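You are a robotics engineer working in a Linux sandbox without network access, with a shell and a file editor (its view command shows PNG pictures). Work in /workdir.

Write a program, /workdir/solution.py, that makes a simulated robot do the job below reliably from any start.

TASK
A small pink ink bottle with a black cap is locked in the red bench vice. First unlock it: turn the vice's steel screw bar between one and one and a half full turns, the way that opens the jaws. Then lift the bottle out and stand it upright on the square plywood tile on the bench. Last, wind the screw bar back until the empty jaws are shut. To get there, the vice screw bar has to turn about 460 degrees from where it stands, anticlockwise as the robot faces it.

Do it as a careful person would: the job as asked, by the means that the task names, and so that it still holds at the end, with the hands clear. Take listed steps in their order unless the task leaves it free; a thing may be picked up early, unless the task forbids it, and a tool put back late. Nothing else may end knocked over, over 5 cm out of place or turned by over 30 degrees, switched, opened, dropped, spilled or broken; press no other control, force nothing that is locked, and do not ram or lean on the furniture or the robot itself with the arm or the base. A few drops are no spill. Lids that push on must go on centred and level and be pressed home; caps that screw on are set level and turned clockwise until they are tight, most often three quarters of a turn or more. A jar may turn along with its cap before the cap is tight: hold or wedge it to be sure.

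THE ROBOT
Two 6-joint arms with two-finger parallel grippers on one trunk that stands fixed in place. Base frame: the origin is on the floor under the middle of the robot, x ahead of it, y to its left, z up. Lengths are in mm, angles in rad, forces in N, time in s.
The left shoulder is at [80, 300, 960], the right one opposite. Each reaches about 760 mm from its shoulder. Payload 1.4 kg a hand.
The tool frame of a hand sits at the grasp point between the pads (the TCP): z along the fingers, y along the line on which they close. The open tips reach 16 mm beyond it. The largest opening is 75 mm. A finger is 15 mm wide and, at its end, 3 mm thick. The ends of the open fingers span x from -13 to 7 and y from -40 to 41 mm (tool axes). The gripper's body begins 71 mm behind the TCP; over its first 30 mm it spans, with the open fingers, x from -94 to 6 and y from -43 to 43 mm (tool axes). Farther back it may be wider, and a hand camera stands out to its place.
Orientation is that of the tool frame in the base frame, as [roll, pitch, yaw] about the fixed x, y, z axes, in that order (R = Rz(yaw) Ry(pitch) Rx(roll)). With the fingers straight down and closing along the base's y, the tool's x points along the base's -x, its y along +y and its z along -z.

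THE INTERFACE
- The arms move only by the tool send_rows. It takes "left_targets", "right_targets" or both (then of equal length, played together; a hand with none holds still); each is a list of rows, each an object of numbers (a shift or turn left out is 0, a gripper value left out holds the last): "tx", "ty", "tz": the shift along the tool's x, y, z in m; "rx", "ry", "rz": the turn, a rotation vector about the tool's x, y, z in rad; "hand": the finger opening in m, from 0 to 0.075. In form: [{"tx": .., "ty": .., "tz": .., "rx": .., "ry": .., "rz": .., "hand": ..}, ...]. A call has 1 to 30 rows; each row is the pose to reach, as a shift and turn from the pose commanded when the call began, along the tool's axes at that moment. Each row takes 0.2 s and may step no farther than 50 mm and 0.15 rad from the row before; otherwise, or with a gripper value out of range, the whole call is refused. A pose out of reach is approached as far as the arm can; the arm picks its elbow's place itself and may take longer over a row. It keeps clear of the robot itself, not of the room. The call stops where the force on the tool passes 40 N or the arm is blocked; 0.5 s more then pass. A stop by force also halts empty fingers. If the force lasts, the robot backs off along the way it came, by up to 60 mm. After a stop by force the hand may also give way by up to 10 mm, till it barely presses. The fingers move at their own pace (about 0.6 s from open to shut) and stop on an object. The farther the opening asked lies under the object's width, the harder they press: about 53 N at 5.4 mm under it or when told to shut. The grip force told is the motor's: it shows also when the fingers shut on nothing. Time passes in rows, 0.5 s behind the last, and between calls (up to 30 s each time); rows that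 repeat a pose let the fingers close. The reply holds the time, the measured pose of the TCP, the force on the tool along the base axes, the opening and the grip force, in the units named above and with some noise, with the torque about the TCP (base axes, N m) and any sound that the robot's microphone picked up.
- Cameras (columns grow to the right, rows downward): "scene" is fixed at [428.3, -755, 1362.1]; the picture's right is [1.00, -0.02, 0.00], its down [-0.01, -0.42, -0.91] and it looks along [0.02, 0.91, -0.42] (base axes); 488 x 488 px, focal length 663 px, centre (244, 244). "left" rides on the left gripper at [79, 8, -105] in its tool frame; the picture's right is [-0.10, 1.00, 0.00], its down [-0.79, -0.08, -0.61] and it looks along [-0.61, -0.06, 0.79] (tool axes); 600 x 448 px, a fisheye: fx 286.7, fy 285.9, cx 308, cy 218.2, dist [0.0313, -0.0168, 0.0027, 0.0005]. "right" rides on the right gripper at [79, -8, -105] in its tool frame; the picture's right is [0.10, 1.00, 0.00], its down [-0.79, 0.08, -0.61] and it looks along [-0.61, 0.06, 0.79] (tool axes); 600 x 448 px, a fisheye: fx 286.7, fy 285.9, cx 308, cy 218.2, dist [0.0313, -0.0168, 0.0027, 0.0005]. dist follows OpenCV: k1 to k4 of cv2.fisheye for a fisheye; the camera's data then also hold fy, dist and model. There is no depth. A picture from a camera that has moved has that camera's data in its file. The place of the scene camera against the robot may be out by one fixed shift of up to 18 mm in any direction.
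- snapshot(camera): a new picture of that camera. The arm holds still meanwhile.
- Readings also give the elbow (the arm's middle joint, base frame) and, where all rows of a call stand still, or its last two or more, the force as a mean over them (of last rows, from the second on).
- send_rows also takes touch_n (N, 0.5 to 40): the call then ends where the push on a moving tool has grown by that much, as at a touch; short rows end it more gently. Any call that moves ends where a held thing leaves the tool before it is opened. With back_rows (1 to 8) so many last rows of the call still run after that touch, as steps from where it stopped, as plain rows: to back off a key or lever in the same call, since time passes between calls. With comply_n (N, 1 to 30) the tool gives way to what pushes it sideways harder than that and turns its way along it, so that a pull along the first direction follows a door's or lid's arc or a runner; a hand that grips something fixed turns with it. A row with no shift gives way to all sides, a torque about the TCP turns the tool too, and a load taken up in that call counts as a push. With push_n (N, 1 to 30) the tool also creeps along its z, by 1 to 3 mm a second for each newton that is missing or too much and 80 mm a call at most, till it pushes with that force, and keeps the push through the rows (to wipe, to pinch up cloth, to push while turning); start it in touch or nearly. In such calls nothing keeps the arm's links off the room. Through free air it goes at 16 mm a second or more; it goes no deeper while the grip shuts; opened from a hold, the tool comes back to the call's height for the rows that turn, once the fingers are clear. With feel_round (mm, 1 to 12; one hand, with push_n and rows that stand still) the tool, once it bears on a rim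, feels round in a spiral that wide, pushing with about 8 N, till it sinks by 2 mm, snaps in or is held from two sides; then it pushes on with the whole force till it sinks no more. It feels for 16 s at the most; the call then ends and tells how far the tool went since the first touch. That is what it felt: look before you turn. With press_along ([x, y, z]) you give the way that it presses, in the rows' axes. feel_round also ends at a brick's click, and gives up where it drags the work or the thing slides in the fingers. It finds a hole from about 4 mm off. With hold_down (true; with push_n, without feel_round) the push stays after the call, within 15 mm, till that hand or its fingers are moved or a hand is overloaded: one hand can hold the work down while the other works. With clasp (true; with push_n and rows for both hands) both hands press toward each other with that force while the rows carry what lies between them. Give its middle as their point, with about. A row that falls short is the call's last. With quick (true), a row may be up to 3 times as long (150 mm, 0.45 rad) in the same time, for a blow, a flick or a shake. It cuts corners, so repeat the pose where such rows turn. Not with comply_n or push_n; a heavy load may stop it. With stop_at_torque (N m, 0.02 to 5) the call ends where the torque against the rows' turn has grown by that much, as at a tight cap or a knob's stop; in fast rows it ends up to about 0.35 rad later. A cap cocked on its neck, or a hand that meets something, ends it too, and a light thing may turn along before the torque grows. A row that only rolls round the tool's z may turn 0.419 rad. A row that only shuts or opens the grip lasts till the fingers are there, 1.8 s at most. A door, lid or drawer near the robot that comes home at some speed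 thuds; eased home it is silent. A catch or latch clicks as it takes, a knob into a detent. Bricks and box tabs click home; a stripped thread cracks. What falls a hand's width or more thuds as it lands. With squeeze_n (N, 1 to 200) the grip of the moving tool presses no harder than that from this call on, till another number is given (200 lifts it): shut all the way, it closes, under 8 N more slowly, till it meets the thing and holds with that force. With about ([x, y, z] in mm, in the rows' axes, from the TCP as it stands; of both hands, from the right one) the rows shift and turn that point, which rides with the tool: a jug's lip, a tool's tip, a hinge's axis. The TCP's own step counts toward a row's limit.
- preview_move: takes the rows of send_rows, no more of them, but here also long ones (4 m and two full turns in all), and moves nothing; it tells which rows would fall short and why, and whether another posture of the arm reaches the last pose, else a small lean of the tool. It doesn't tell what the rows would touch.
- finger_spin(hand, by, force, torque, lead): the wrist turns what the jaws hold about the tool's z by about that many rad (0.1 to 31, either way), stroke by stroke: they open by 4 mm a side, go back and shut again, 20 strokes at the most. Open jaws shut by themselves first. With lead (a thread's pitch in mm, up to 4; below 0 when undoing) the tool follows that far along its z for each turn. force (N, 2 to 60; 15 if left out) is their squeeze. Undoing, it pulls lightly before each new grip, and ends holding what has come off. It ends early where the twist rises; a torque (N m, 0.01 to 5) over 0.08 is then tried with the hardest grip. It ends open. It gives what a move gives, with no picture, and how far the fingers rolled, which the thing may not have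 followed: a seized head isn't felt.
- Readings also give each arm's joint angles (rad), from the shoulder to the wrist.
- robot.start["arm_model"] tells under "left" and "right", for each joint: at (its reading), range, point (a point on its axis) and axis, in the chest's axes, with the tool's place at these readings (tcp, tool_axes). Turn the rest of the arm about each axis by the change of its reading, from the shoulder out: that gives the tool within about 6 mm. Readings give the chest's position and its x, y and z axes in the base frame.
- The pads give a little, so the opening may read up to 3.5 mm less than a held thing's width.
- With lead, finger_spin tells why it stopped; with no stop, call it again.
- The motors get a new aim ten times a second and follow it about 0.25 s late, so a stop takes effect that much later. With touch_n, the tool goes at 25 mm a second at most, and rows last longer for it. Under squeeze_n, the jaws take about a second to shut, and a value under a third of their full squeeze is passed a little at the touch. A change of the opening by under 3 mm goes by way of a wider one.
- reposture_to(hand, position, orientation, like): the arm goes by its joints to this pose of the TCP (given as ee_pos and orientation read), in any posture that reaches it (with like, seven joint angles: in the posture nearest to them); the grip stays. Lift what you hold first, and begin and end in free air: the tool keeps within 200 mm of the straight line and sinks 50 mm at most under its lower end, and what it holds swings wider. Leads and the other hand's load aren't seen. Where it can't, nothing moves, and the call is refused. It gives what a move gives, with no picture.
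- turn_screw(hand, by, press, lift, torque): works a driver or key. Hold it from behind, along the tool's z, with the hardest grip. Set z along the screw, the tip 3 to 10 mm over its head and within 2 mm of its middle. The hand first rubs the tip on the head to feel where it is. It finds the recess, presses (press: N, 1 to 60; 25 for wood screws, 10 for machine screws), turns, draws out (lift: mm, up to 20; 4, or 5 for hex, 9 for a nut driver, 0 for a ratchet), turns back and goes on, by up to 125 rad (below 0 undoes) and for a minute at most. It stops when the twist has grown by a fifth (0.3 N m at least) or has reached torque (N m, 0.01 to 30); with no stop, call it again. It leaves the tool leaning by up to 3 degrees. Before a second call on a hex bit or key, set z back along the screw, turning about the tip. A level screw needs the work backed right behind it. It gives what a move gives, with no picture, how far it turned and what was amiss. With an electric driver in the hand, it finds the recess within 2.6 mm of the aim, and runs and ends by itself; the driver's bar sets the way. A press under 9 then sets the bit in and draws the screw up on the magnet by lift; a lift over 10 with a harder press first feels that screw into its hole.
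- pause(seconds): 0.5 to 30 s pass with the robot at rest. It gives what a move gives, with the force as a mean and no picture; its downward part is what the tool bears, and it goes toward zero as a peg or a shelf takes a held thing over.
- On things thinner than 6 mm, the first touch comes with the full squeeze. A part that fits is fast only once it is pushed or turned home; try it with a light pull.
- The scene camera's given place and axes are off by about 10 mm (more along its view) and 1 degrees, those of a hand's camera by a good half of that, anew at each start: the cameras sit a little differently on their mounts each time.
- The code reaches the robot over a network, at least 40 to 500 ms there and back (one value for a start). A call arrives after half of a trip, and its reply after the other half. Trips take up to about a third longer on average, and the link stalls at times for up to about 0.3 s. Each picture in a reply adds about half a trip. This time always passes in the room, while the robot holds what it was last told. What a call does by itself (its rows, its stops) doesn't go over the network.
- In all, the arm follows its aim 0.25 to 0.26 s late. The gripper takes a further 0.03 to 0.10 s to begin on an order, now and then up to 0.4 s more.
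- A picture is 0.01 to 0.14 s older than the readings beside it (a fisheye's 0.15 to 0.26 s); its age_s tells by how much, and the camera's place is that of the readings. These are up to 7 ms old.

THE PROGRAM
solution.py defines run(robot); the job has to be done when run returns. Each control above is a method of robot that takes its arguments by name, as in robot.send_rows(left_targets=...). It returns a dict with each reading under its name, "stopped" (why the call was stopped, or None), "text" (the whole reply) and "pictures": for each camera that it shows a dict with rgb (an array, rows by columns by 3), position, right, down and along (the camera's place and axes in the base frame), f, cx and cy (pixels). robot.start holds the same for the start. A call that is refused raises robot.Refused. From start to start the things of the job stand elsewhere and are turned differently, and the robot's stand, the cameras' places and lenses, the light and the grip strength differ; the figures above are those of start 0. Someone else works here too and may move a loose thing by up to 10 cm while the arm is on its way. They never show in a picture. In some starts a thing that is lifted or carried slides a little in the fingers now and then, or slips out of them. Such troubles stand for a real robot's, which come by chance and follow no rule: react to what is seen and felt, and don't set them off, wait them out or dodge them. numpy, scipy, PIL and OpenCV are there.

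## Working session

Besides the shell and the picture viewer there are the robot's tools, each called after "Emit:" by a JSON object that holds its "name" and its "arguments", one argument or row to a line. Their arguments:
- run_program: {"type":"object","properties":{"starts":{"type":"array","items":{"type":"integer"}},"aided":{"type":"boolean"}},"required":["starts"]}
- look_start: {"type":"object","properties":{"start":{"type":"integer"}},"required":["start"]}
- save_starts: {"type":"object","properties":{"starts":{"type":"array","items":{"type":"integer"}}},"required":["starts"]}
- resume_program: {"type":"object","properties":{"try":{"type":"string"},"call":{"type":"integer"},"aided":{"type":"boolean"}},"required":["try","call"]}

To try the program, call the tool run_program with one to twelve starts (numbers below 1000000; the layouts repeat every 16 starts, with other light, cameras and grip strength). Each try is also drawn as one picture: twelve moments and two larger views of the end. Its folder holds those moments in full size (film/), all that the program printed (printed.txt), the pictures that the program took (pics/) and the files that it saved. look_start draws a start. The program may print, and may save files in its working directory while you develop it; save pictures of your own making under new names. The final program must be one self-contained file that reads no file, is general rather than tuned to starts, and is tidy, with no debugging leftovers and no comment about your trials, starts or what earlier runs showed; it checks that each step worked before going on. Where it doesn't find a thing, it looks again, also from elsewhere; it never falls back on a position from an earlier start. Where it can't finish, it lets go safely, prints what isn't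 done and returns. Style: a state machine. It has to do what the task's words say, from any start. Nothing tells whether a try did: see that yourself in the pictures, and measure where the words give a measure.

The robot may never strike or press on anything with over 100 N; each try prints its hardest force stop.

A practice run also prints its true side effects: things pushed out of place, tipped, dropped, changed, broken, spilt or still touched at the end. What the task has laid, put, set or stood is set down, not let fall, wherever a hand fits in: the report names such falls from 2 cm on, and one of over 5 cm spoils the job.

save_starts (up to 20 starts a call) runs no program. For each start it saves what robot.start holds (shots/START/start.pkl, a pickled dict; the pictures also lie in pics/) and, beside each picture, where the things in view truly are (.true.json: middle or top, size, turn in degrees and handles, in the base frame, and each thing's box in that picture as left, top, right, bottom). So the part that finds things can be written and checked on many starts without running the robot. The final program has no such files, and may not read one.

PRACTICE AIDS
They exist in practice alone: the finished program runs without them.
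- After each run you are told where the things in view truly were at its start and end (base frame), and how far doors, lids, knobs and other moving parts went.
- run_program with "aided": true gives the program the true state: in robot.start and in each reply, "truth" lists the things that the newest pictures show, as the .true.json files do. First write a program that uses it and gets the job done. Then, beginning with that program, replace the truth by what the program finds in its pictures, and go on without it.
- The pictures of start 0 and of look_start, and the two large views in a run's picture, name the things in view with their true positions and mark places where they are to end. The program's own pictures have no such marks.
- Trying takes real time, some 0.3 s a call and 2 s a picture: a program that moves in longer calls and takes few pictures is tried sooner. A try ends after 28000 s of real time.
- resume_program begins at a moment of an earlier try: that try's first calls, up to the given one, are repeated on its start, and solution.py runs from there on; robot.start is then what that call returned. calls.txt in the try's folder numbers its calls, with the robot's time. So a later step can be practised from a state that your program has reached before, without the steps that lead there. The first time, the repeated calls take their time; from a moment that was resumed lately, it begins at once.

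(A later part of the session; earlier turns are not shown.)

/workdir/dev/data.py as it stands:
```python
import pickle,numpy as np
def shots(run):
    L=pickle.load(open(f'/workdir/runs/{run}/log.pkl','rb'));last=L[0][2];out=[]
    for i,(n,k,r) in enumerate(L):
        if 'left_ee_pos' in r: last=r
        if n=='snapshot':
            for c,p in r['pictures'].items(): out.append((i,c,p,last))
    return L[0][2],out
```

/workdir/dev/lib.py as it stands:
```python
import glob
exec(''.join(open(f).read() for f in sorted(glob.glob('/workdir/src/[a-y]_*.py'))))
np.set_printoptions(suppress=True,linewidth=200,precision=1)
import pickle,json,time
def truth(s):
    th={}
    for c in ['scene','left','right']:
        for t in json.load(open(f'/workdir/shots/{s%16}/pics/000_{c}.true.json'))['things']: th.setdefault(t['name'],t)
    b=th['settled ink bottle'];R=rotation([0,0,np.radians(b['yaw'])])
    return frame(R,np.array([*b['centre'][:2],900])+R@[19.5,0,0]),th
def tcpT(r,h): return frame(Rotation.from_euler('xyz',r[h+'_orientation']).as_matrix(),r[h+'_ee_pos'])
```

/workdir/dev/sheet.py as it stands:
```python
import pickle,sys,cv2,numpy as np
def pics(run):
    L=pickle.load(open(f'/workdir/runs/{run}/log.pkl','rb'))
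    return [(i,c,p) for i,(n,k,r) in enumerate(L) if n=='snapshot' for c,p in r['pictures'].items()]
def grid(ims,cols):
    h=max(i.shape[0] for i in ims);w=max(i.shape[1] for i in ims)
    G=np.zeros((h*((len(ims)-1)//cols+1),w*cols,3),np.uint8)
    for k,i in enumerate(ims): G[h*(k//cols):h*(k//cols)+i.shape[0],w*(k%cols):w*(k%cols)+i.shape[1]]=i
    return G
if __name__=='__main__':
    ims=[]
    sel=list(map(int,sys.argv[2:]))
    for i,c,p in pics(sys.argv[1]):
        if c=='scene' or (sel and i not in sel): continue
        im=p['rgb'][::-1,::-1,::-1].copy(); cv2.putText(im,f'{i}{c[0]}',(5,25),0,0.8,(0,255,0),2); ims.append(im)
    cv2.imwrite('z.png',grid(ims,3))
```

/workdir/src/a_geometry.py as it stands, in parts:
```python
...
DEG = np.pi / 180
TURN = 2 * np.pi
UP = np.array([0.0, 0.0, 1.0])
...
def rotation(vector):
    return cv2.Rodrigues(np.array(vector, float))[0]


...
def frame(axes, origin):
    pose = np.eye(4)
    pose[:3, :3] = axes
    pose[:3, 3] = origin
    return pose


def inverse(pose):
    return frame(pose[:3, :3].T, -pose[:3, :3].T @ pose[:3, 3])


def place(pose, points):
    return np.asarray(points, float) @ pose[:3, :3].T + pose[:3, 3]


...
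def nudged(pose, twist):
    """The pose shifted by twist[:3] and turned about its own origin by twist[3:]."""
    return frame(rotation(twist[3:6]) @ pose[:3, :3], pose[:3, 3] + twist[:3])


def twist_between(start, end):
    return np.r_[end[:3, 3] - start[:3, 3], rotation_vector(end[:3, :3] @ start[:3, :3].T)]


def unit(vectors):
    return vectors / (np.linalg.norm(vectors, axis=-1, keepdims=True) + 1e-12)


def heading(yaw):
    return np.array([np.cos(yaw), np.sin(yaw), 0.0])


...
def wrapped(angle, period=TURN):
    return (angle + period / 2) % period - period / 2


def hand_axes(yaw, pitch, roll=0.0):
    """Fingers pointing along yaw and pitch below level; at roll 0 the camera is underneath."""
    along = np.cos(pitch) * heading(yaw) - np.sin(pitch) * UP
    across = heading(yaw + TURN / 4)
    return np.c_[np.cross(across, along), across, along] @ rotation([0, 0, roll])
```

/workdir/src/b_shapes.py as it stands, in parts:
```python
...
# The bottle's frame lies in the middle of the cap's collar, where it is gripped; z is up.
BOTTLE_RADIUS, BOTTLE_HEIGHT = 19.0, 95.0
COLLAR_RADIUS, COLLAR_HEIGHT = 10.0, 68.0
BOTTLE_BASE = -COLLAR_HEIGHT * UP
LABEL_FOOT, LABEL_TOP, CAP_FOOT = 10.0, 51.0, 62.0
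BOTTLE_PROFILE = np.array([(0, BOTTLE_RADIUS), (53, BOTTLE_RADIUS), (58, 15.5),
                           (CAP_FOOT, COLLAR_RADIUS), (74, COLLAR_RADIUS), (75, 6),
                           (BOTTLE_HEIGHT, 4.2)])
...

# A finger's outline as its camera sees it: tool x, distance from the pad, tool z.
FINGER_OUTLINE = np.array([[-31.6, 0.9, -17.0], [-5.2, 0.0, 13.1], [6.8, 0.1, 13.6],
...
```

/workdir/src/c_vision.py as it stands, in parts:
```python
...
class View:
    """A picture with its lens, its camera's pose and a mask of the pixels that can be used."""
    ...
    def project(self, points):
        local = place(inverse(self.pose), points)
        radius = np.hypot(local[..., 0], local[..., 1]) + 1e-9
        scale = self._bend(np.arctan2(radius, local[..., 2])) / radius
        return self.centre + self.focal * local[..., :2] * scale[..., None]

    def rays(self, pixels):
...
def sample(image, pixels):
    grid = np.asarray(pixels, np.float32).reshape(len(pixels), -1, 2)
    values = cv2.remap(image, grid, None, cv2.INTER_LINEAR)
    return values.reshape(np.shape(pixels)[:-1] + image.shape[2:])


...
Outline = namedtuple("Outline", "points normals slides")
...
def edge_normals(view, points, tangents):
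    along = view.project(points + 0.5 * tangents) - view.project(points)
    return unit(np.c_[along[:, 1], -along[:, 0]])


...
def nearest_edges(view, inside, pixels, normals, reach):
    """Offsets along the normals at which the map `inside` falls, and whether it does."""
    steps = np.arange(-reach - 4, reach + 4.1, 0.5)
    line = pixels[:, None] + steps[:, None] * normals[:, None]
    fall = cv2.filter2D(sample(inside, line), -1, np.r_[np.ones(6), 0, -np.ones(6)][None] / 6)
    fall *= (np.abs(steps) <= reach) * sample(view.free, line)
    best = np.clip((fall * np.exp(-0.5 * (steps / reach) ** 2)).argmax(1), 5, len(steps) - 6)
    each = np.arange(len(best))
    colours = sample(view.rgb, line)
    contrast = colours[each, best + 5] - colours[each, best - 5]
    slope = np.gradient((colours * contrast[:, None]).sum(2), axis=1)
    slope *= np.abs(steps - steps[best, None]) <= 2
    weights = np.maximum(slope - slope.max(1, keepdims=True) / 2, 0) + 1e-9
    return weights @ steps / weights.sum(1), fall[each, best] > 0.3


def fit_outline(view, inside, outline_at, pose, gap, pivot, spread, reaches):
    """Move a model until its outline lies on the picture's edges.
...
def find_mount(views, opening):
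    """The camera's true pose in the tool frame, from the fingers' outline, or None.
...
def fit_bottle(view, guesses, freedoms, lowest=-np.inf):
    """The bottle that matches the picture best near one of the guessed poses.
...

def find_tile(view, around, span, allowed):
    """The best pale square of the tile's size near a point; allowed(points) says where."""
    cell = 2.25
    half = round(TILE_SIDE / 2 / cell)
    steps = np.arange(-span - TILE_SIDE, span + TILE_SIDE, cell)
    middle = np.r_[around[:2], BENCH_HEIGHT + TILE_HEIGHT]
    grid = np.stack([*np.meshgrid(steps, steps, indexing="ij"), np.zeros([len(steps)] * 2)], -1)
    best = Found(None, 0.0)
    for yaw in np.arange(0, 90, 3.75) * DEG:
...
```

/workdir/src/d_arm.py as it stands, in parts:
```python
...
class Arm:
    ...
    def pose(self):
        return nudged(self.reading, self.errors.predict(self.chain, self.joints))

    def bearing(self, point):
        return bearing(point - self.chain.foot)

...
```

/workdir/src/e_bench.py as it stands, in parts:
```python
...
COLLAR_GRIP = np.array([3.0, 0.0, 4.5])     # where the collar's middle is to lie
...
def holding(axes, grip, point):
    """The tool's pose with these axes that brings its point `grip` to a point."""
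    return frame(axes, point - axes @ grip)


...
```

```bash
cd /workdir/dev && export OMP_NUM_THREADS=1 && cat > s2.py <<'E'
from lib import *
import re
def M(row): return frame(rotation([row.get('rx',0),row.get('ry',0),row.get('rz',0)]),np.array([row.get('tx',0),row.get('ty',0),row.get('tz',0)])*1000)
for run in ['003_start0','006_start9','007_start9','004_start0','004_start4']:
  L=pickle.load(open(f'/workdir/runs/{run}/log.pkl','rb'))
  for h in ('left','right'):
    cmd=tcpT(L[0][2],h); show=0
    for i,(n,k,r) in enumerate(L):
        if n=='send_rows' and h+'_targets' in k:
            oor=[v for a,v in r.items() if 'out of reach' in a]
            j=int(re.search(r'\d+',oor[0]).group())-1 if oor else -1
            cmd=cmd@M(k[h+'_targets'][j]); T=tcpT(r,h)
            if oor: show=3
            if show: print(run,h,i,len(k[h+'_targets']),(twist_between(cmd,T)*[1,1,1,1000,1000,1000]).round(),oor,r['stopped']); show-=1
            if r['stopped']: cmd=T
        elif n=='reposture_to' and k['hand']==h:
            cmd=frame(Rotation.from_euler('xyz',k['orientation']).as_matrix(),k['position']); print(run,i,'reposture',k,r['text'][-300:]); show=1
E
python3 s2.py | cut -c1-200
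```

```text
003_start0 left 25 6 [ -0.  -1. -26.  -0.  -2.   0.] ['row 6 (row 6: joint 4 at its end (1 is at the shoulder); short by 27.0 mm and 0.0 rad)'] None
003_start0 left 26 9 [ -3.   1. -31.   2.  15.   2.] [] None
003_start0 left 28 9 [  2.   3. -21.  -3. -10.  11.] [] None
003_start0 4 reposture {'hand': 'right', 'position': [380.0, -300.0, 1130.0], 'orientation': [np.float64(3.141592653589793), np.float64(0.43633231299858233), np.float64(3.141592653589793)]} orce: [0.4
right_moment: [0.04, -0.04, 0.04]
right_finger_gap: 74.9
right_grip_force: 0.1
right_joint angles: [0.0, 0.122, 0.0, 1.08, 1.503, 1.574, 0.0]
right_elbow: [110.2, -300.0, 1223.2]
chest position: [-0.0, 0.1, 960.1]
chest axes: [[1.0, 0.0, 0.0], [0.0, 1.0, 0.0], [0.0, 0.0, 1.0]]
003_start0 right 7 6 [ 1. -1. -1. -1.  4. -4.] [] None
003_start0 right 17 4 [ -2.   0.   1.  -1. -25.   0.] ["row 3 (row 3: the arm can't take that pose from this posture; short by 6.0 mm and 0.0 rad)"] None
003_start0 right 19 8 [-1. -2. -5.  0. -4. -5.] [] None
003_start0 right 21 10 [-4. -1. -7.  2.  3. -0.] [] None
006_start9 right 17 6 [ -1.   0.   2. 128.   8.   4.] ['row 3 (row 3: joint 4 at its end (1 is at the shoulder); short by 2.0 mm and 0.122 rad)'] None
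006_start9 right 19 8 [   2.    0.    7. -153.   15.   -5.] ['row 6 (row 6: joint 4 at its end (1 is at the shoulder); short by 2.0 mm and 0.279 rad)'] None
006_start9 right 20 7 [   1.    0.    7. -154.   16.  -11.] [] None
006_start9 right 22 4 [  -1.   -1.    6. -156.   18.   -5.] [] None
006_start9 right 42 10 [   1.    1.    9. -351.   29.    5.] ['row 9 (row 9: joint 3, 4 at its end (1 is at the shoulder); short by 1.0 mm and 0.192 rad)'] None
006_start9 right 43 4 [  -2.    1.    6. -356.   39.    8.] [] None
006_start9 right 45 4 [  -2.   -0.   10. -359.   25.    8.] [] None
006_start9 right 70 11 [   0.    1.    3. -449.   56.    5.] ['row 5 (row 5: joint 4 at its end (1 is at the shoulder); short by 2.0 mm and 0.07 rad)'] None
006_start9 right 72 5 [   0.    2.    4. -418.   55.    7.] [] None
006_start9 right 73 3 [   3.    1.   10. -407.   43.    0.] [] None
007_start9 right 135 4 [  7.   1.  22.  17. -69.  -1.] ["row 1 (row 1: the arm can't take that pose from this posture; short by 0.0 mm and 0.07 rad)"] None
007_start9 right 136 7 [ -2.  -0. -12.  10. -47.   0.] [] None
007_start9 right 137 9 [ -6.  -1. -19.  13. -53.   4.] [] None
004_start0 right 94 30 [   1.   -2.    0. -135.   -0.   62.] ['row 6 (row 6: joint 6 at its end (1 is at the shoulder); short by 2.0 mm and 0.14 rad)'] None
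004_start0 right 95 4 [   0.    6.    2. -129.    6.   59.] [] None
004_start0 right 97 4 [   0.   16.    2. -131.   -5.   65.] [] None
004_start0 right 104 18 [   3.   -5.    0. -205.   43.   93.] ['row 1 (row 1: joint 6 at its end (1 is at the shoulder); short by 4.0 mm and 0.087 rad)'] None
004_start0 right 105 8 [  16.   43.   11. -199.   37.   90.] [] None
004_start0 right 106 12 [  41.   54.   66. -207.   30.  103.] [] None
004_start0 right 108 4 [  31.   50.   43. -169.   77.  159.] ['row 3 (row 3: the arm is stretched; short by 16.0 mm and 0.052 rad)'] None
004_start0 right 110 2 [  33.   49.   49. -174.   68.  153.] [] None
004_start0 right 111 11 [ -14.   28.   19. -198.   41.  141.] [] None
004_start0 right 112 12 [ -31.  -29.   18. -252.   13.  169.] ['row 8 (row 8: joint 6 at its end (1 is at the shoulder); short by 20.0 mm and 0.07 rad)'] None
004_start4 right 94 30 [  2.   1.  -4. -51. -40.  30.] ['row 6 (row 6: joint 6 at its end (1 is at the shoulder); short by 1.0 mm and 0.052 rad)'] None
004_start4 right 95 4 [ -2.   1.   6. -33. -40.  23.] [] None
004_start4 right 97 4 [-15. -12.  -8. -37. -59.  33.] ['row 3 (row 3: joint 6 at its end (1 is at the shoulder); short by 23.0 mm and 0.0 rad)'] None
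004_start4 right 99 4 [-37.   1.  -8. -40. -51.  31.] ['row 1 (row 1: joint 6 at its end (1 is at the shoulder); short by 25.0 mm and 0.0 rad)'] None
004_start4 right 101 4 [-28.   2. -20. -43. -19.  23.] [] None
004_start4 right 103 5 [-18.  -6. -20. -63. -40.  47.] ['row 3 (row 3: joint 6 at its end (1 is at the shoulder); short by 11.0 mm and 0.017 rad)'] None
004_start4 right 104 19 [ -13.    3.  -25. -150.  -66.   74.] ['row 1 (row 1: joint 6 at its end (1 is at the shoulder); short by 11.0 mm and 0.087 rad)'] None
004_start4 right 105 4 [ -24.   20.  -11. -129.  -78.   69.] [] None
004_start4 right 106 15 [ -29.   26.   14. -114.  -82.  100.] ['row 6 (row 6: the arm is stretched; short by 16.0 mm and 0.035 rad)'] None
004_start4 right 108 2 [ -22.   24.   -0. -128.  -50.   93.] [] None
004_start4 right 109 14 [ -30.   10.   -7. -124.  -75.   91.] [] None
004_start4 right 110 15 [   2.  -23.   -8. -128. -186.   94.] ['row 8 (row 8: joint 6 at its end (1 is at the shoulder); short by 29.0 mm and 0.105 rad)'] None
```

```bash
cd /workdir/dev && export OMP_NUM_THREADS=1 && python3 sheet.py 007_start1 57 59 61 69 74 94
```

```text
(no output)
```

View /workdir/dev/z.png

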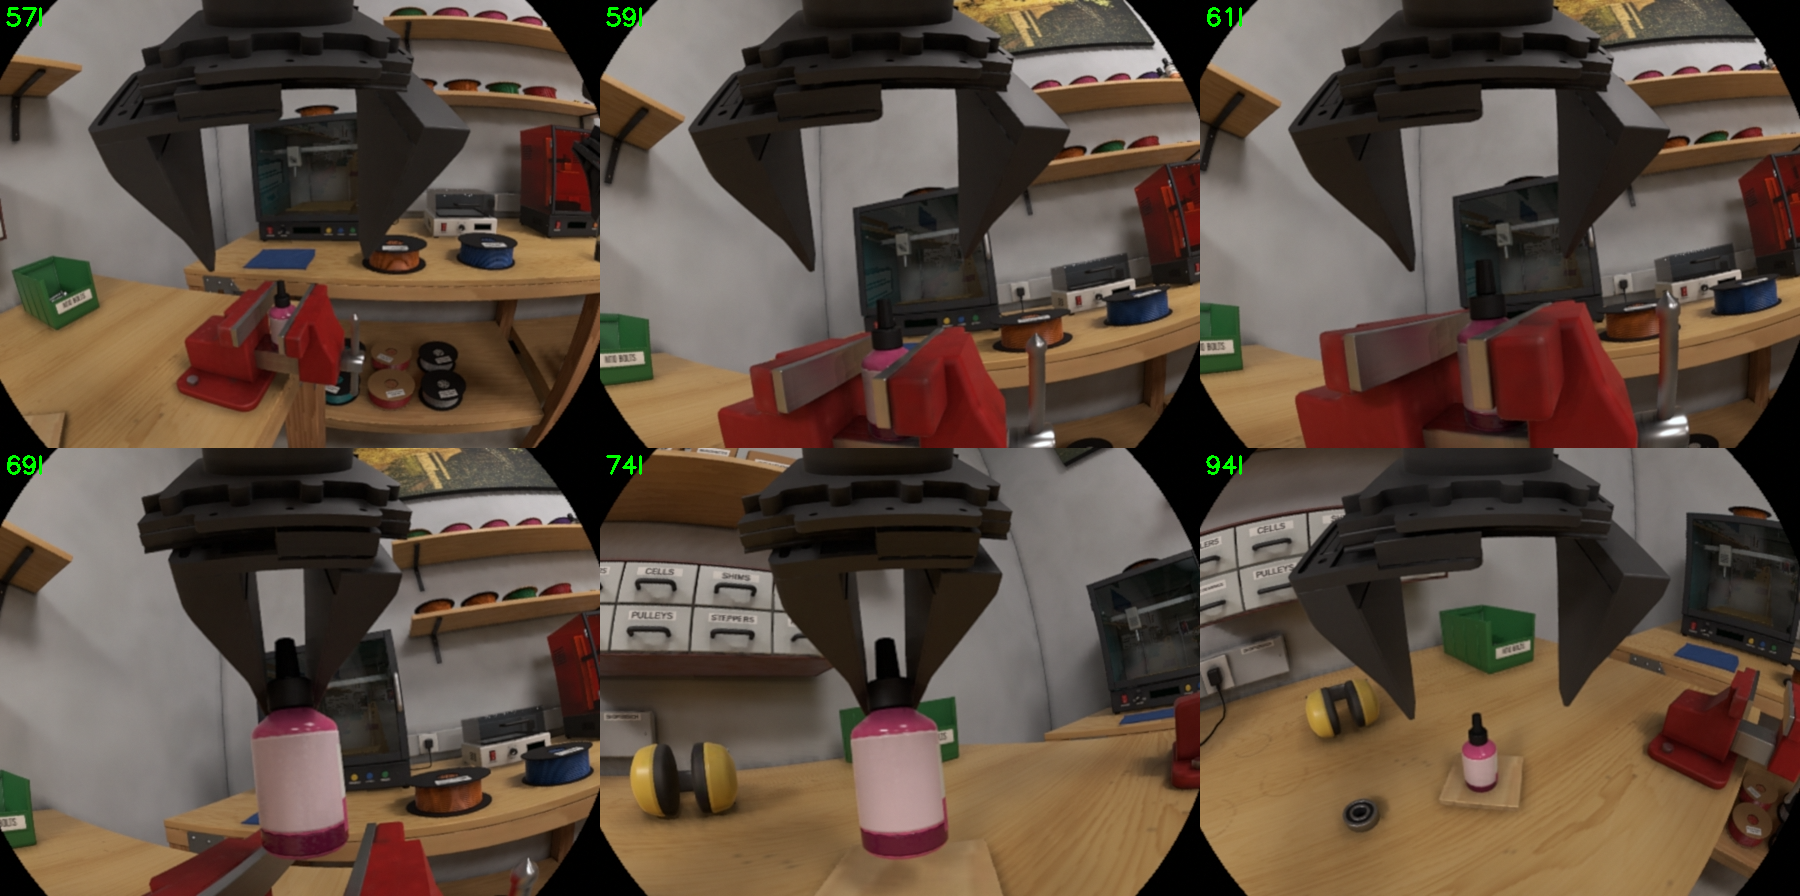

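```bash
cd /workdir/dev && export OMP_NUM_THREADS=1 && cat >> data.py <<'E'
def views(run,h):
    """views with pose = camera in the tool frame, tool reading, last reply, truth"""
    import lib
    L=pickle.load(open(f'/workdir/runs/{run}/log.pkl','rb'))
    st,S=shots(run); nom=lib.inverse(lib.tcpT(st,h))@lib.View(st['pictures'][h]).pose
    vs=[lib.View(p) for i,c,p,l in S if c==h][:2]
    for v in vs: v.pose=nom
    mount=lib.find_mount(vs,75); out={}
    for i,c,p,l in S:
        if c==h:
            v=lib.View(p); T=v.pose@lib.inverse(nom); v.pose=mount; v.raw=p['rgb']; out[i]=(v,T,l,{t['name'].split()[-1]:t for t in L[i][2].get('truth',[])})
    return out
E
cat > b2.py <<'E'
from lib import *
from data import views
from sheet import grid
def draw(v,pose,S=900):
    c=v.project(place(pose,[0,0,-20])); R=int(np.linalg.norm(v.project(place(pose,[0,0,-20])+60*v.pose[:3,0])-c)); Z=S/2/R
    M=np.array([[-Z,0,S/4+Z*c[0]],[0,-Z,S/2+Z*c[1]]]); im=cv2.warpAffine((255*(v.raw/255)**.6).astype(np.uint8)[...,::-1].copy(),M,(S//2,S),flags=cv2.INTER_CUBIC)
    ax=pose[:3,2]; s=unit(np.cross(ax,v.pose[:3,3]-pose[:3,3])); f=np.cross(s,ax)
    P=[]
    for h in np.arange(0,95.1,1):
        r=np.interp(h,*BOTTLE_PROFILE.T); lim=np.degrees(np.arccos(r/((v.pose[:3,3]-pose[:3,3])@f)))
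        for a in (np.linspace(-lim,lim,15) if h in(0,round(LABEL_FOOT),round(LABEL_TOP),round(CAP_FOOT)) else(-lim,lim)): P.append(pose[:3,3]+(h-68)*ax+r*(np.sin(a*DEG)*s+np.cos(a*DEG)*f))
    for p in v.project(np.array(P)): cv2.circle(im,tuple((M@[*p,1]).round().astype(int).tolist()),1,(0,255,0),-1)
    return im
if __name__=='__main__':
  ims=[]
  for run,h in (('007_start1','left'),('007_start9','right'),('007_start5','right'),('007_start5','left')):
    n=0
    for i,(v,T,l,tr) in views(run,h).items():
        if 15<l[h+'_finger_gap']<22 and n<1:
            n+=1
            g=inverse(holding(hand_axes(0,25*DEG),COLLAR_GRIP,0))
            f=fit_bottle(v,g,np.kron(np.diag([5, 6 * DEG]), g[:3, :3].T)[:5]);B=f.pose
            print(run,i,round(f.score,2),B[:3,3],'pitch',np.arctan2(-B[2,2],-B[0,2])/DEG,'roll',B[1,2]/DEG,tr['bottle']['tilt'],v.pose[:3,3]); ims.append(draw(v,f.pose))
  cv2.imwrite('z.png',grid(ims,4))
E
python3 b2.py
```

```text
007_start1 69 0.57 [ 5.7 -0.2  0.6] pitch 29.37152883974419 roll 1.2356009856064005 1 [  78.4    6.4 -107.8]
007_start9 66 0.56 [5.3 0.1 5.3] pitch 30.758935026627604 roll -0.8054307881911555 1 [  79.7   -7.6 -108.5]
007_start5 74 0.58 [3.5 0.2 3.8] pitch 30.571057719089758 roll 0.2422131701871589 1 [  82.1  -11.7 -117.1]
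007_start5 119 0.61 [ 4.7 -0.1 -3.8] pitch 30.15618151300267 roll 1.0231747737259498 1 [  77.8    9.2 -101.2]
```

View /workdir/dev/z.png

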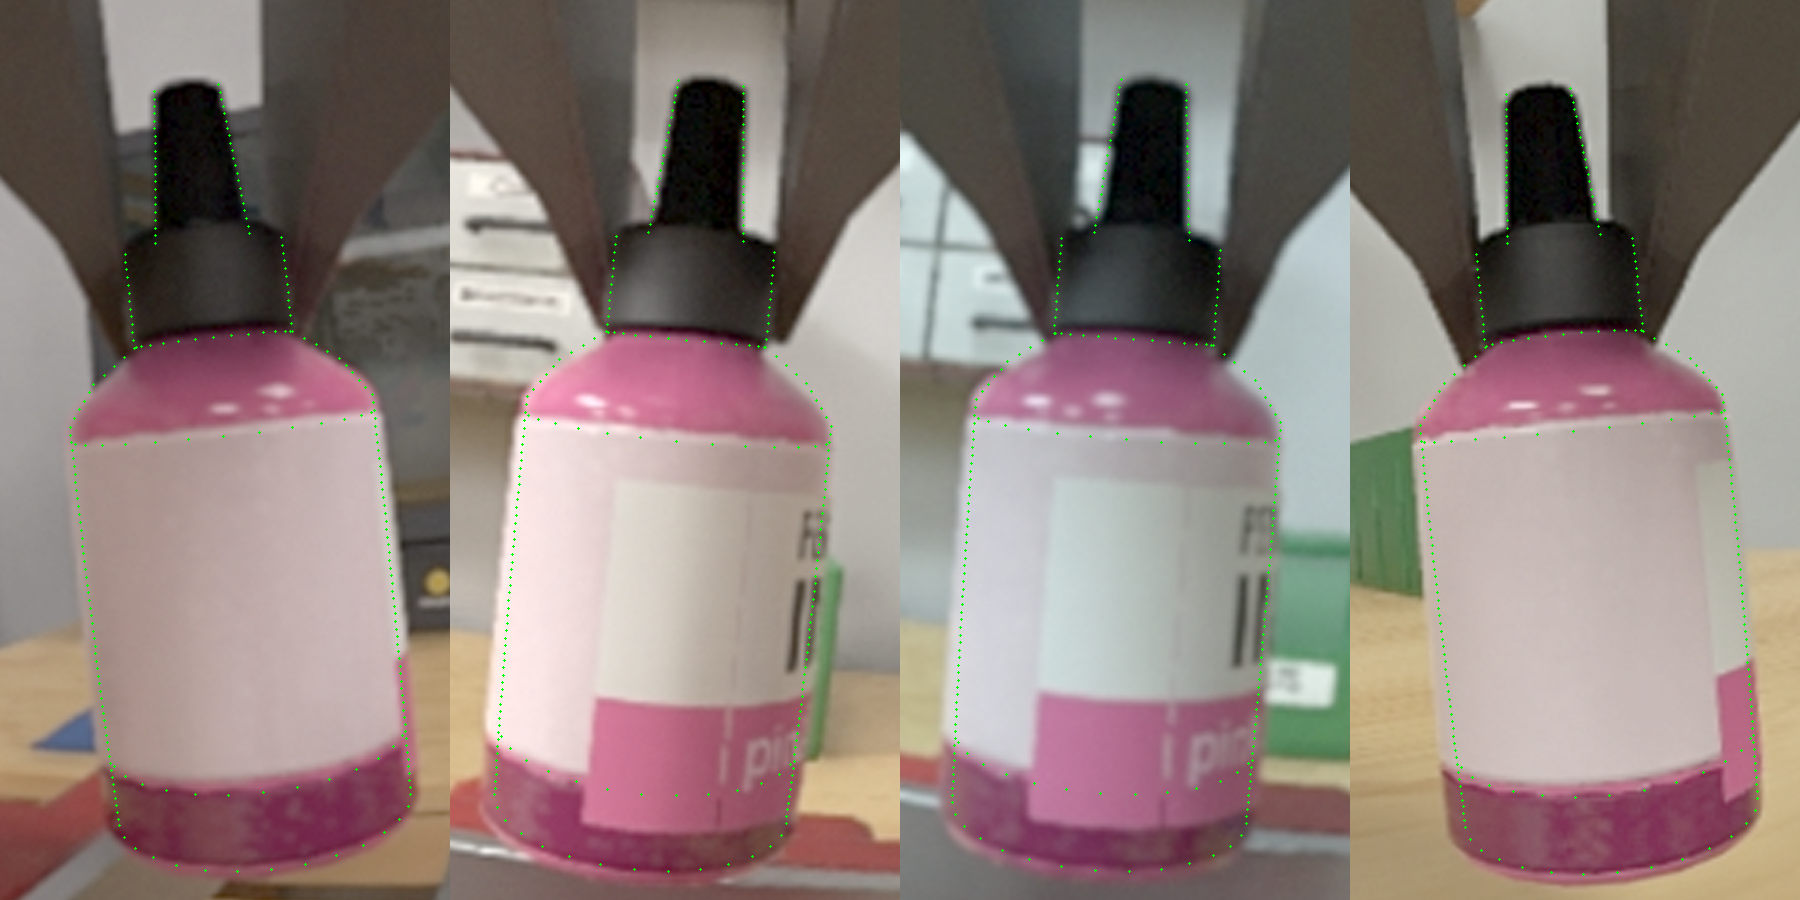

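```bash
cd /workdir && export OMP_NUM_THREADS=1 && python3 - <<'E'
import re
p='src/c_vision.py'; s=open(p).read()
s=s.replace('''    """Offsets along the normals at which the map `inside` falls, and whether it does."""
''','''    """Offsets along the normals at which the map `inside` falls, and whether it does.

    In a map with several channels any change counts as a fall.
    """
''')
s=s.replace('''    fall *= (np.abs(steps) <= reach) * sample(view.free, line)
''','''    if fall.ndim == 3:
        fall = np.linalg.norm(fall, axis=2)
    fall *= (np.abs(steps) <= reach) * sample(view.free, line)
''')
s=s.replace('''def find_tile(view''','''def refine_bottle(view, pose, spread):
    """Lay the bottle's flanks and the rims that face the camera on the picture's edges."""
    def bottle_outline(pose, _):
        eye = place(inverse(pose), view.pose[:3, 3])
        points, tangents = [], []
        for height, side in itertools.product(np.r_[3:50:1.5, 65:73:1.5, 78:93:1.5], (1, -1)):
            radius = np.interp(height, *BOTTLE_PROFILE.T)
            around = bearing(eye) + side * np.arccos(min(radius / np.hypot(*eye[:2]), 1))
            points.append(radius * heading(around) + height * UP)
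            tangents.append(UP)
        for height, around in itertools.product((0, LABEL_FOOT, LABEL_TOP, CAP_FOOT),
                                                bearing(eye) + np.linspace(-1, 1, 15)):
            points.append(np.interp(height, *BOTTLE_PROFILE.T) * heading(around) + height * UP)
            tangents.append(heading(around + TURN / 4))
        points = place(pose, points + BOTTLE_BASE)
        return Outline(points, edge_normals(view, points, tangents @ pose[:3, :3].T), 0)

    return fit_outline(view, 4 * np.log(view.rgb + 10), bottle_outline, pose, 0, pose[:3, 3],
                       [*spread, 1], (5, 4, 3, 2))


def find_tile(view''')
open(p,'w').write(s)
E
cd dev; cat > b3.py <<'E'
from lib import *
from data import views
from sheet import grid
from b2 import draw
ims=[]
for run,h in (('007_start1','left'),('007_start9','right'),('007_start5','right'),('007_start5','left')):
    n=0
    for i,(v,T,l,tr) in views(run,h).items():
        if 15<l[h+'_finger_gap']<22 and n<4:
            n+=1
            g=inverse(holding(hand_axes(0,25*DEG),COLLAR_GRIP,0))
            f=fit_bottle(v,g,np.kron(np.diag([5, 6 * DEG]), g[:3, :3].T)[:5]);B0=f.pose
            r=refine_bottle(v,B0,[6]*3+[8*DEG]*3);B=r.pose
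            print(run,i,round(f.score,2),B0[:3,3],round(np.arctan2(-B0[2,2],-B0[0,2])/DEG),'->',r.matched,round(r.share,2),B[:3,3],'pitch',round(np.arctan2(-B[2,2],-B[0,2])/DEG,1),'roll',round(B[1,2]/DEG,1),tr['bottle']['tilt'])
            if n==1: ims.append(draw(v,B))
cv2.imwrite('z.png',grid(ims,4))
E
python3 b3.py
```

```text
007_start1 69 0.57 [ 5.7 -0.2  0.6] 29 -> 106 0.68 [ 4.9 -0.   1.7] pitch 27.1 roll 0.6 1
007_start1 72 0.7 [ 5.3 -0.5  1.1] 30 -> 126 0.81 [ 4.7 -0.2  2.4] pitch 26.5 roll 0.5 6
007_start1 74 0.67 [ 5.3 -0.2  1. ] 30 -> 121 0.78 [ 4.8 -0.   2. ] pitch 26.9 roll 0.3 5
007_start1 75 0.67 [ 5.4 -0.2  1.1] 30 -> 124 0.79 [ 4.8 -0.   2. ] pitch 26.9 roll 0.3 5
007_start9 66 0.56 [5.3 0.1 5.3] 31 -> 102 0.65 [5.5 0.3 4.6] pitch 28.2 roll -1.6 1
007_start9 69 0.62 [ 5.8 -0.   4. ] 31 -> 94 0.6 [ 6.6 -0.1  1.8] pitch 29.1 roll -1.0 7
007_start9 71 0.61 [5.4 0.  5.1] 30 -> 95 0.61 [ 6.5 -0.1  2. ] pitch 29.1 roll -0.8 7
007_start9 72 0.61 [ 5.5 -0.   5.1] 31 -> 96 0.62 [ 6.6 -0.1  1.6] pitch 29.3 roll -0.9 7
007_start5 74 0.58 [3.5 0.2 3.8] 31 -> 98 0.63 [3.4 0.2 2.9] pitch 29.0 roll -0.1 1
007_start5 77 0.6 [3.3 0.1 3.7] 31 -> 91 0.58 [3.9 0.1 2.9] pitch 27.1 roll 0.5 6
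007_start5 79 0.6 [3.3 0.3 3.9] 31 -> 87 0.56 [3.8 0.3 3.6] pitch 26.1 roll 0.0 3
007_start5 80 0.61 [2.7 0.6 6.5] 29 -> 98 0.63 [3.4 0.4 4.4] pitch 25.8 roll -0.3 5
007_start5 119 0.61 [ 4.7 -0.1 -3.8] 30 -> 92 0.59 [ 5.   0.  -3.9] pitch 26.3 roll 0.6 1
```

View /workdir/dev/z.png

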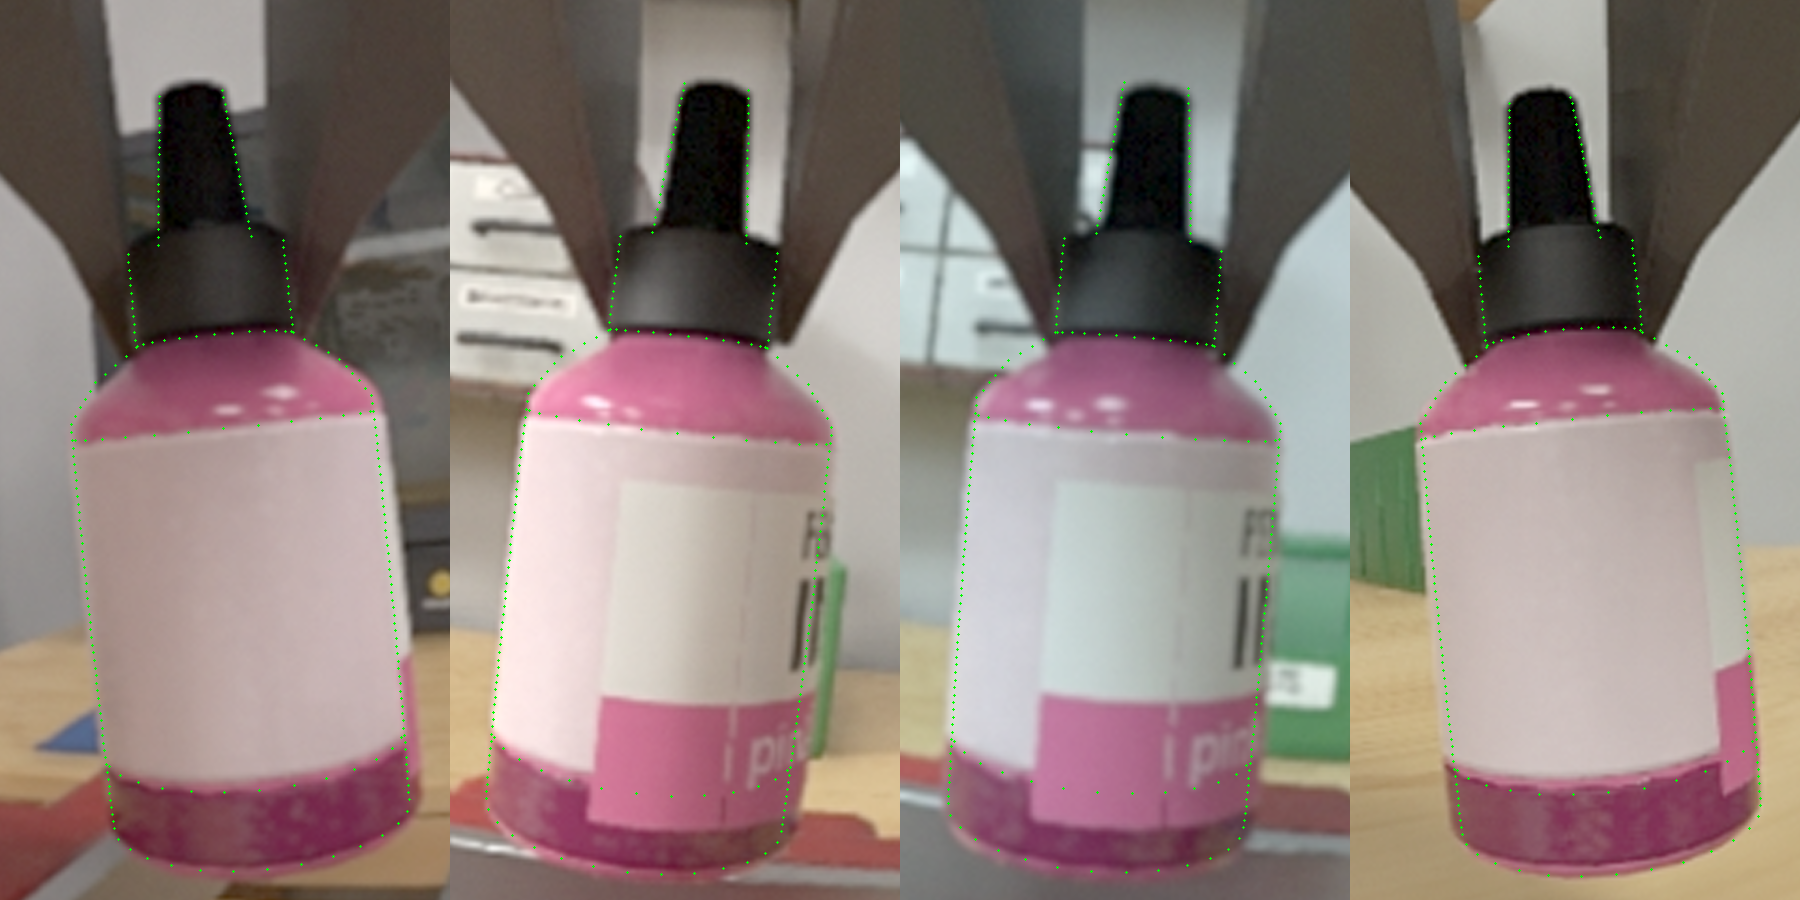

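```bash
cd /workdir/dev && export OMP_NUM_THREADS=1 && cat > b4.py <<'E'
from lib import *
from data import views
from scipy.optimize import least_squares
clicks={('007_start1','left',69,0):dict(top=[(193,81)],dtop=[(159,103),(223,98)],dbase=[(160,222),(246,218)],ctop=[(205,222)],collar=[(130,295),(290,285)],cfoot=[(215,328)],ltop=[(230,422)],label=[(75,470),(386,440),(99,745),(407,640)],lfoot=[(250,784)],foot=[(106,810),(417,795)],bottom=[(262,878)]),
 ('007_start5','left',119,1350):dict(top=[(1545,88)],dtop=[(1507,110),(1577,106)],dbase=[(1507,222),(1599,218)],ctop=[(1555,221)],collar=[(1480,295),(1640,285)],cfoot=[(1565,327)],ltop=[(1570,417)],label=[(1417,470),(1729,440),(1440,745),(1752,640)],lfoot=[(1600,783)],foot=[(1447,810),(1760,800)],bottom=[(1605,876)])}
for (run,h,i,x0),C in clicks.items():
    v,T,l,tr=views(run,h)[i]
    g=inverse(holding(hand_axes(0,25*DEG),COLLAR_GRIP,0))
    f=fit_bottle(v,g,np.kron(np.diag([5, 6 * DEG]), g[:3, :3].T)[:5]);pose=refine_bottle(v,f.pose,[6]*3+[8*DEG]*3).pose
    S=900;c=v.project(place(pose,[0,0,-20])); R=int(np.linalg.norm(v.project(place(pose,[0,0,-20])+60*v.pose[:3,0])-c)); Z=S/2/R
    px=lambda p:c-(np.array(p)-[x0+S/4,S/2])/Z
    def meas(x):
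        B=nudged(g,np.r_[x[:3],g[:3,0]*x[3]]);e=place(inverse(B),v.pose[:3,3]);out={}
        for k,P in C.items():
            d=v.rays(px(P))@B[:3,:3]
            if len(P)>1:
                t=-(d[:,:2]@e[:2])/(d[:,:2]**2).sum(1);q=e+d*t[:,None];out[k]=(np.hypot(*q[:,:2].T),q[:,2]+68)
            else:
                r=dict(top=3,ctop=10,cfoot=10,ltop=19.3,lfoot=19.3,bottom=18)[k]
                out[k]=(r,e[2]+d[0,2]*(np.hypot(*e[:2])-r)/np.hypot(*d[0,:2])+68)
        return out,B
    def res(x):
        o,B=meas(x);return [o['top'][1]-95,o['bottom'][1],*[o[k][0][0]-o[k][0][1] for k in('dtop','dbase','collar','foot')]]
    o,B=meas(least_squares(res,np.zeros(4)).x);print(B[:3,3])
    for k in o: print('  ',k,np.round(o[k][0],1),np.round(o[k][1],1))
E
python3 b4.py
```

```text
[ 5.9  0.  -0.5]
   top 3 95.0
   dtop [4.2 4.2] [93.5 93.3]
   dbase [5.5 5.5] [77.4 76.9]
   ctop 10 74.6
   collar [10.  10.1] [68.3 67.6]
   cfoot 10 62.0
   ltop 19.3 50.8
   label [18.6 19.6 19.1 19.6] [47.2 47.1 12.9 22.3]
   lfoot 19.3 11.8
   foot [19.2 19.1] [4.3 2.1]
   bottom 18 0.0
[ 5.3  0.1 -4.9]
   top 3 95.0
   dtop [4.8 4.6] [93.5 93.2]
   dbase [5.9 6. ] [77.8 77.2]
   ctop 10 74.5
   collar [10.1 10.3] [68.3 67.7]
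   cfoot 10 61.6
   ltop 19.3 50.5
   label [19.4 19.2 19.4 19.7] [46.7 47.  12.5 22.3]
   lfoot 19.3 11.4
   foot [19.4 19.3] [3.9 1.6]
   bottom 18 0.0
```

```bash
cd /workdir && export OMP_NUM_THREADS=1 && python3 - <<'E'
p='src/b_shapes.py'; s=open(p).read()
a=s.index('BOTTLE_RADIUS, BOTTLE_HEIGHT ='); b=s.index('# A finger')
s=s[:a]+'''BOTTLE_RADIUS, BOTTLE_HEIGHT = 19.3, 95.0
COLLAR_RADIUS, COLLAR_HEIGHT = 10.1, 68.0
BOTTLE_BASE = -COLLAR_HEIGHT * UP
LABEL_FOOT, LABEL_TOP, CAP_FOOT = 11.3, 50.7, 61.8
BOTTLE_PROFILE = np.array([(0, 18), (2, BOTTLE_RADIUS), (52, BOTTLE_RADIUS), (56, 16.3),
                           (61, COLLAR_RADIUS), (74, COLLAR_RADIUS), (75, 5.9),
                           (BOTTLE_HEIGHT, 4.3)])
CLAMPED_GAP = 39.0

'''+s[b:]
open(p,'w').write(s)
E
cd dev; python3 b3.py; python3 - <<'E'
from lib import *
for s in range(16):
    V,th=truth(s); print(s,place(inverse(V),th['vice jaw']['centre']),place(inverse(V),th['plywood tile']['centre']),round(wrapped(th['plywood tile']['yaw']-bearing(np.array(th['plywood tile']['centre'])-[60,300,0])/DEG,90)),V[:3,3],th['settled ink bottle']['yaw'],th['plywood tile']['centre'],[ (k,place(inverse(V),t['centre'])) for k,t in th.items() if k.split()[-1] not in('jaw','tile','bottle','bar')])
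E
```

```text
007_start1 69 0.56 [ 5.5 -0.4  0.4] 27 -> 113 0.72 [ 5.4 -0.   1. ] pitch 25.9 roll 0.6 1
007_start1 72 0.69 [ 5.6 -0.4  0.5] 28 -> 142 0.91 [ 5.5 -0.2  0.9] pitch 25.4 roll 0.9 6
007_start1 74 0.65 [ 6.1 -0.2  0.3] 30 -> 115 0.74 [ 5.5 -0.1  0.7] pitch 26.0 roll 0.6 5
007_start1 75 0.65 [ 6.1 -0.2  0.2] 30 -> 117 0.75 [ 5.5 -0.1  0.7] pitch 26.1 roll 0.6 5
007_start9 66 0.54 [6.5 0.  4. ] 30 -> 127 0.81 [6.  0.  3.7] pitch 26.6 roll -0.7 1
007_start9 69 0.6 [ 6.3 -0.   3.6] 31 -> 139 0.89 [6.3 0.  3.5] pitch 26.4 roll -0.7 7
007_start9 71 0.58 [ 6.1 -0.   4.3] 30 -> 139 0.89 [6.3 0.  3.5] pitch 26.5 roll -0.6 7
007_start9 72 0.58 [ 6.  -0.   4.4] 30 -> 140 0.9 [6.3 0.  3.4] pitch 26.5 roll -0.6 7
007_start5 74 0.56 [2.7 0.3 4.3] 27 -> 118 0.76 [3.3 0.3 4.2] pitch 26.2 roll 0.0 1
007_start5 77 0.57 [3.8 0.1 2.8] 31 -> 134 0.86 [4.  0.1 3. ] pitch 25.5 roll 0.4 6
007_start5 79 0.58 [4.  0.3 2.7] 31 -> 130 0.83 [4.  0.2 3. ] pitch 25.1 roll 0.2 3
007_start5 80 0.58 [4.  0.3 3.1] 30 -> 130 0.83 [3.7 0.3 3.8] pitch 24.9 roll 0.2 5
007_start5 119 0.62 [ 5.5  0.2 -4.7] 30 -> 145 0.93 [ 5.4  0.2 -4.6] pitch 25.3 roll 0.1 1
0 [-35.5   0.   70. ] [ 36.5 463.    4. ] 12 [ 572.5 -300.   900. ] 0.0 [609.0, 163.0, 904.0] [('new ball bearing', array([143.5, 559. ,   6. ]))]
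1 [-35.8  -0.7  70. ] [232.2 278.6   4. ] -15 [651.8  86.8 900. ] 45.0 [619.0, 448.0, 904.0] [('new ball bearing', array([258.4, 429.2,   6. ]))]Traceback (most recent call last):
  File "<stdin>", line 3, in <module>
KeyError: 'vice jaw'
```

```bash
cd /workdir/dev && export OMP_NUM_THREADS=1; python3 - <<'E'
from lib import *
for s in range(16):
    V,th=truth(s); print(s,'vice jaw' in th and place(inverse(V),th['vice jaw']['centre']),place(inverse(V),th['plywood tile']['centre']),round(wrapped(th['plywood tile']['yaw']-bearing(np.array(th['plywood tile']['centre'])-[60,300,0])/DEG,90)),V[:3,3],th['settled ink bottle']['yaw'],th['plywood tile']['centre'],[ (place(inverse(V),t['centre'])) for k,t in th.items() if k.split()[-1] not in('jaw','tile','bottle','bar')])
from data import views
from sheet import grid
ims=[]
for run,h,I in (('007_start9','right',None),):
  for i,(v,T,l,tr) in views(run,h).items():
    if i in (52,53,54,55,56,69,71,99,101,103,141,150):
        im=v.raw[::-1,::-1,::-1][190:,100:500].copy(); im=cv2.resize(im,None,fx=1.5,fy=1.5,interpolation=cv2.INTER_CUBIC); cv2.putText(im,str(i),(5,25),0,.8,(0,255,0),2); ims.append(im)
        p=v.paleness[::-1,::-1][190:,100:500]; p=np.clip((p-np.median(p[100:]))*300+128,0,255).astype(np.uint8); ims.append(cv2.resize(np.dstack([p]*3),None,fx=1.5,fy=1.5))
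cv2.imwrite('z.png',grid(ims,4))
E
grep -n 'find_tile\|see_bottle' ../runs/007_start9/printed.txt | cut -c1-150
```

```text
0 [-35.5   0.   70. ] [ 36.5 463.    4. ] 12 [ 572.5 -300.   900. ] 0.0 [609.0, 163.0, 904.0] [array([143.5, 559. ,   6. ])]
1 [-35.8  -0.7  70. ] [232.2 278.6   4. ] -15 [651.8  86.8 900. ] 45.0 [619.0, 448.0, 904.0] [array([258.4, 429.2,   6. ])]
2 False [109.5 217.    4. ] 14 [ 622.5 -300.   900. ] 0.0 [732.0, -83.0, 904.0] [array([-482.5, -556. ,   32. ]), array([-182.5, -526. ,   32. ]), array([143.5, 539. ,   6. ])]
3 False [ 34.5 308.    4. ] 27 [ 622.5 -300.   900. ] 0.0 [657.0, 8.0, 904.0] [array([-482.5, -556. ,   32. ]), array([-182.5, -526. ,   32. ]), array([143.5, 502. ,   6. ])]
4 [-35.1   0.   70. ] [ 32.8 260.2   4. ] 45 [651.8 156.8 900. ] 45.0 [491.0, 364.0, 904.0] [array([ 85.2, 429.9,   6. ]), array([-481.9, -555.8,   32. ])]
5 [-35.5   0.   70. ] [ 98.5 352.    4. ] 8 [ 722.5 -200.   900. ] 0.0 [821.0, 152.0, 904.0] []
6 [-35.1   0.   70. ] [172.8 147.1   4. ] 32 [651.8  15.8 900. ] 45.0 [670.0, 242.0, 904.0] [array([143.8, 378.3,   6. ])]
7 [-36.5   0.   70. ] [ 49.1 323.1   4. ] 14 [687.8 192.8 900. ] 45.0 [494.0, 456.0, 904.0] [array([101.4, 430.6,   6. ]), array([-482.7, -556.5,   32. ])]
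8 [-35.5   0.   70. ] [158.5 316.    4. ] 22 [ 622.5 -300.   900. ] 0.0 [781.0, 16.0, 904.0] []
9 [-35.5   0.   70. ] [133.5 183.    4. ] 2 [ 572.5 -300.   900. ] 0.0 [706.0, -117.0, 904.0] [array([143.5, 482. ,   6. ])]
10 False [ 26.5 375.    4. ] 27 [ 672.5 -350.   900. ] 0.0 [699.0, 25.0, 904.0] [array([-482.5, -556. ,   32. ]), array([-182.5, -526. ,   32. ]), array([143.5, 609. ,   6. ])]
11 [-35.5   0.   70. ] [ 22.5 408.    4. ] 44 [ 672.5 -150.   900. ] 0.0 [695.0, 258.0, 904.0] [array([-182.5, -526. ,   32. ]), array([143.5, 490. ,   6. ])]
12 [-35.5   0.   70. ] [110.5 447.    4. ] 30 [ 572.5 -300.   900. ] 0.0 [683.0, 147.0, 904.0] [array([143.5, 620. ,   6. ])]
13 [-35.5   0.   70. ] [202.5 278.    4. ] -18 [ 572.5 -300.   900. ] 0.0 [775.0, -22.0, 904.0] [array([188.5, 430. ,   6. ])]
14 [-35.5   0.   70. ] [ 68.5 232.    4. ] -26 [ 572.5 -300.   900. ] 0.0 [641.0, -68.0, 904.0] [array([143.5, 354. ,   6. ])]
15 [-36.5   0.   70. ] [167.9 217.1   4. ] 34 [581.8  86.8 900. ] 45.0 [547.0, 359.0, 904.0] [array([143.1, 513.4,   6. ]), array([-482.7, -556.5,   32. ]), array([-182.8, -525.4,   32. ])]
50:      see_bottle 0.65 ([555.2, -296.7, 1031.4], 'yaw', 0, 'pitch', -90.0)
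51:== find_tile t 76.8 cpu 6 ('turned', 458) right
54:      find_tile 1.0 [ 715. -111.  909.]
57:      find_tile 0.92 [ 709. -112.  909.]
67:      see_bottle 0.65 ([554.5, -297.7, 1032.3], 'yaw', 0, 'pitch', -90.0)
72:      see_bottle 0.39 ([554.1, -297.3, 1030.9], 'yaw', 0, 'pitch', -90.0)
77:      see_bottle 0.39 ([553.0, -297.0, 1030.7], 'yaw', 0, 'pitch', -90.0)
105:      see_bottle 0.6 ([717.1, -112.1, 967.6], 'yaw', 0, 'pitch', -90.0)
106:      find_tile 0.54 [ 709. -114.  909.]
107:== find_tile t 146.2 cpu 12 ('turned', 458) right
110:      find_tile 0.51 [ 709. -115.  909.]
113:      find_tile 0.47 [ 725. -477.  909.]
116:      find_tile 0.54 [ 714. -108.  909.]
119:      find_tile 0.44 [614. 620. 909.]
122:      find_tile 0.59 [ 709. -114.  909.]
131:      see_bottle 0.61 ([715.3, -111.3, 968.7], 'yaw', 0, 'pitch', -90.0)
136:      see_bottle 0.6 ([707.6, -115.7, 976.7], 'yaw', 0, 'pitch', -90.0)
141:      see_bottle 0.6 ([706.6, -116.2, 976.3], 'yaw', 0, 'pitch', -90.0)
170:      see_bottle 0.59 ([721.7, -111.1, 968.8], 'yaw', 0, 'pitch', -90.0)
171:      find_tile 0.43 [606. 137. 909.]
172:== find_tile t 213.0 cpu 18 ('turned', 458) right
175:      find_tile 0.52 [711. 257. 909.]
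178:      find_tile 0.45 [ 723. -478.  909.]
181:      find_tile 0.48 [ 713. -110.  909.]
184:      find_tile 0.44 [614. 620. 909.]
187:      find_tile 0.47 [ 588. -477.  909.]
190:      find_tile 0.46 [ 602. -513.  909.]
193:      find_tile 0.85 [ 590. -502.  909.]
202:      see_bottle 0.59 ([721.0, -111.1, 968.8], 'yaw', 0, 'pitch', -90.0)
207:      see_bottle 0.51 ([715.6, -113.0, 975.9], 'yaw', 0, 'pitch', -90.0)
211:      see_bottle 0.52 ([709.2, -115.5, 976.8], 'yaw', 0, 'pitch', -90.0)
```

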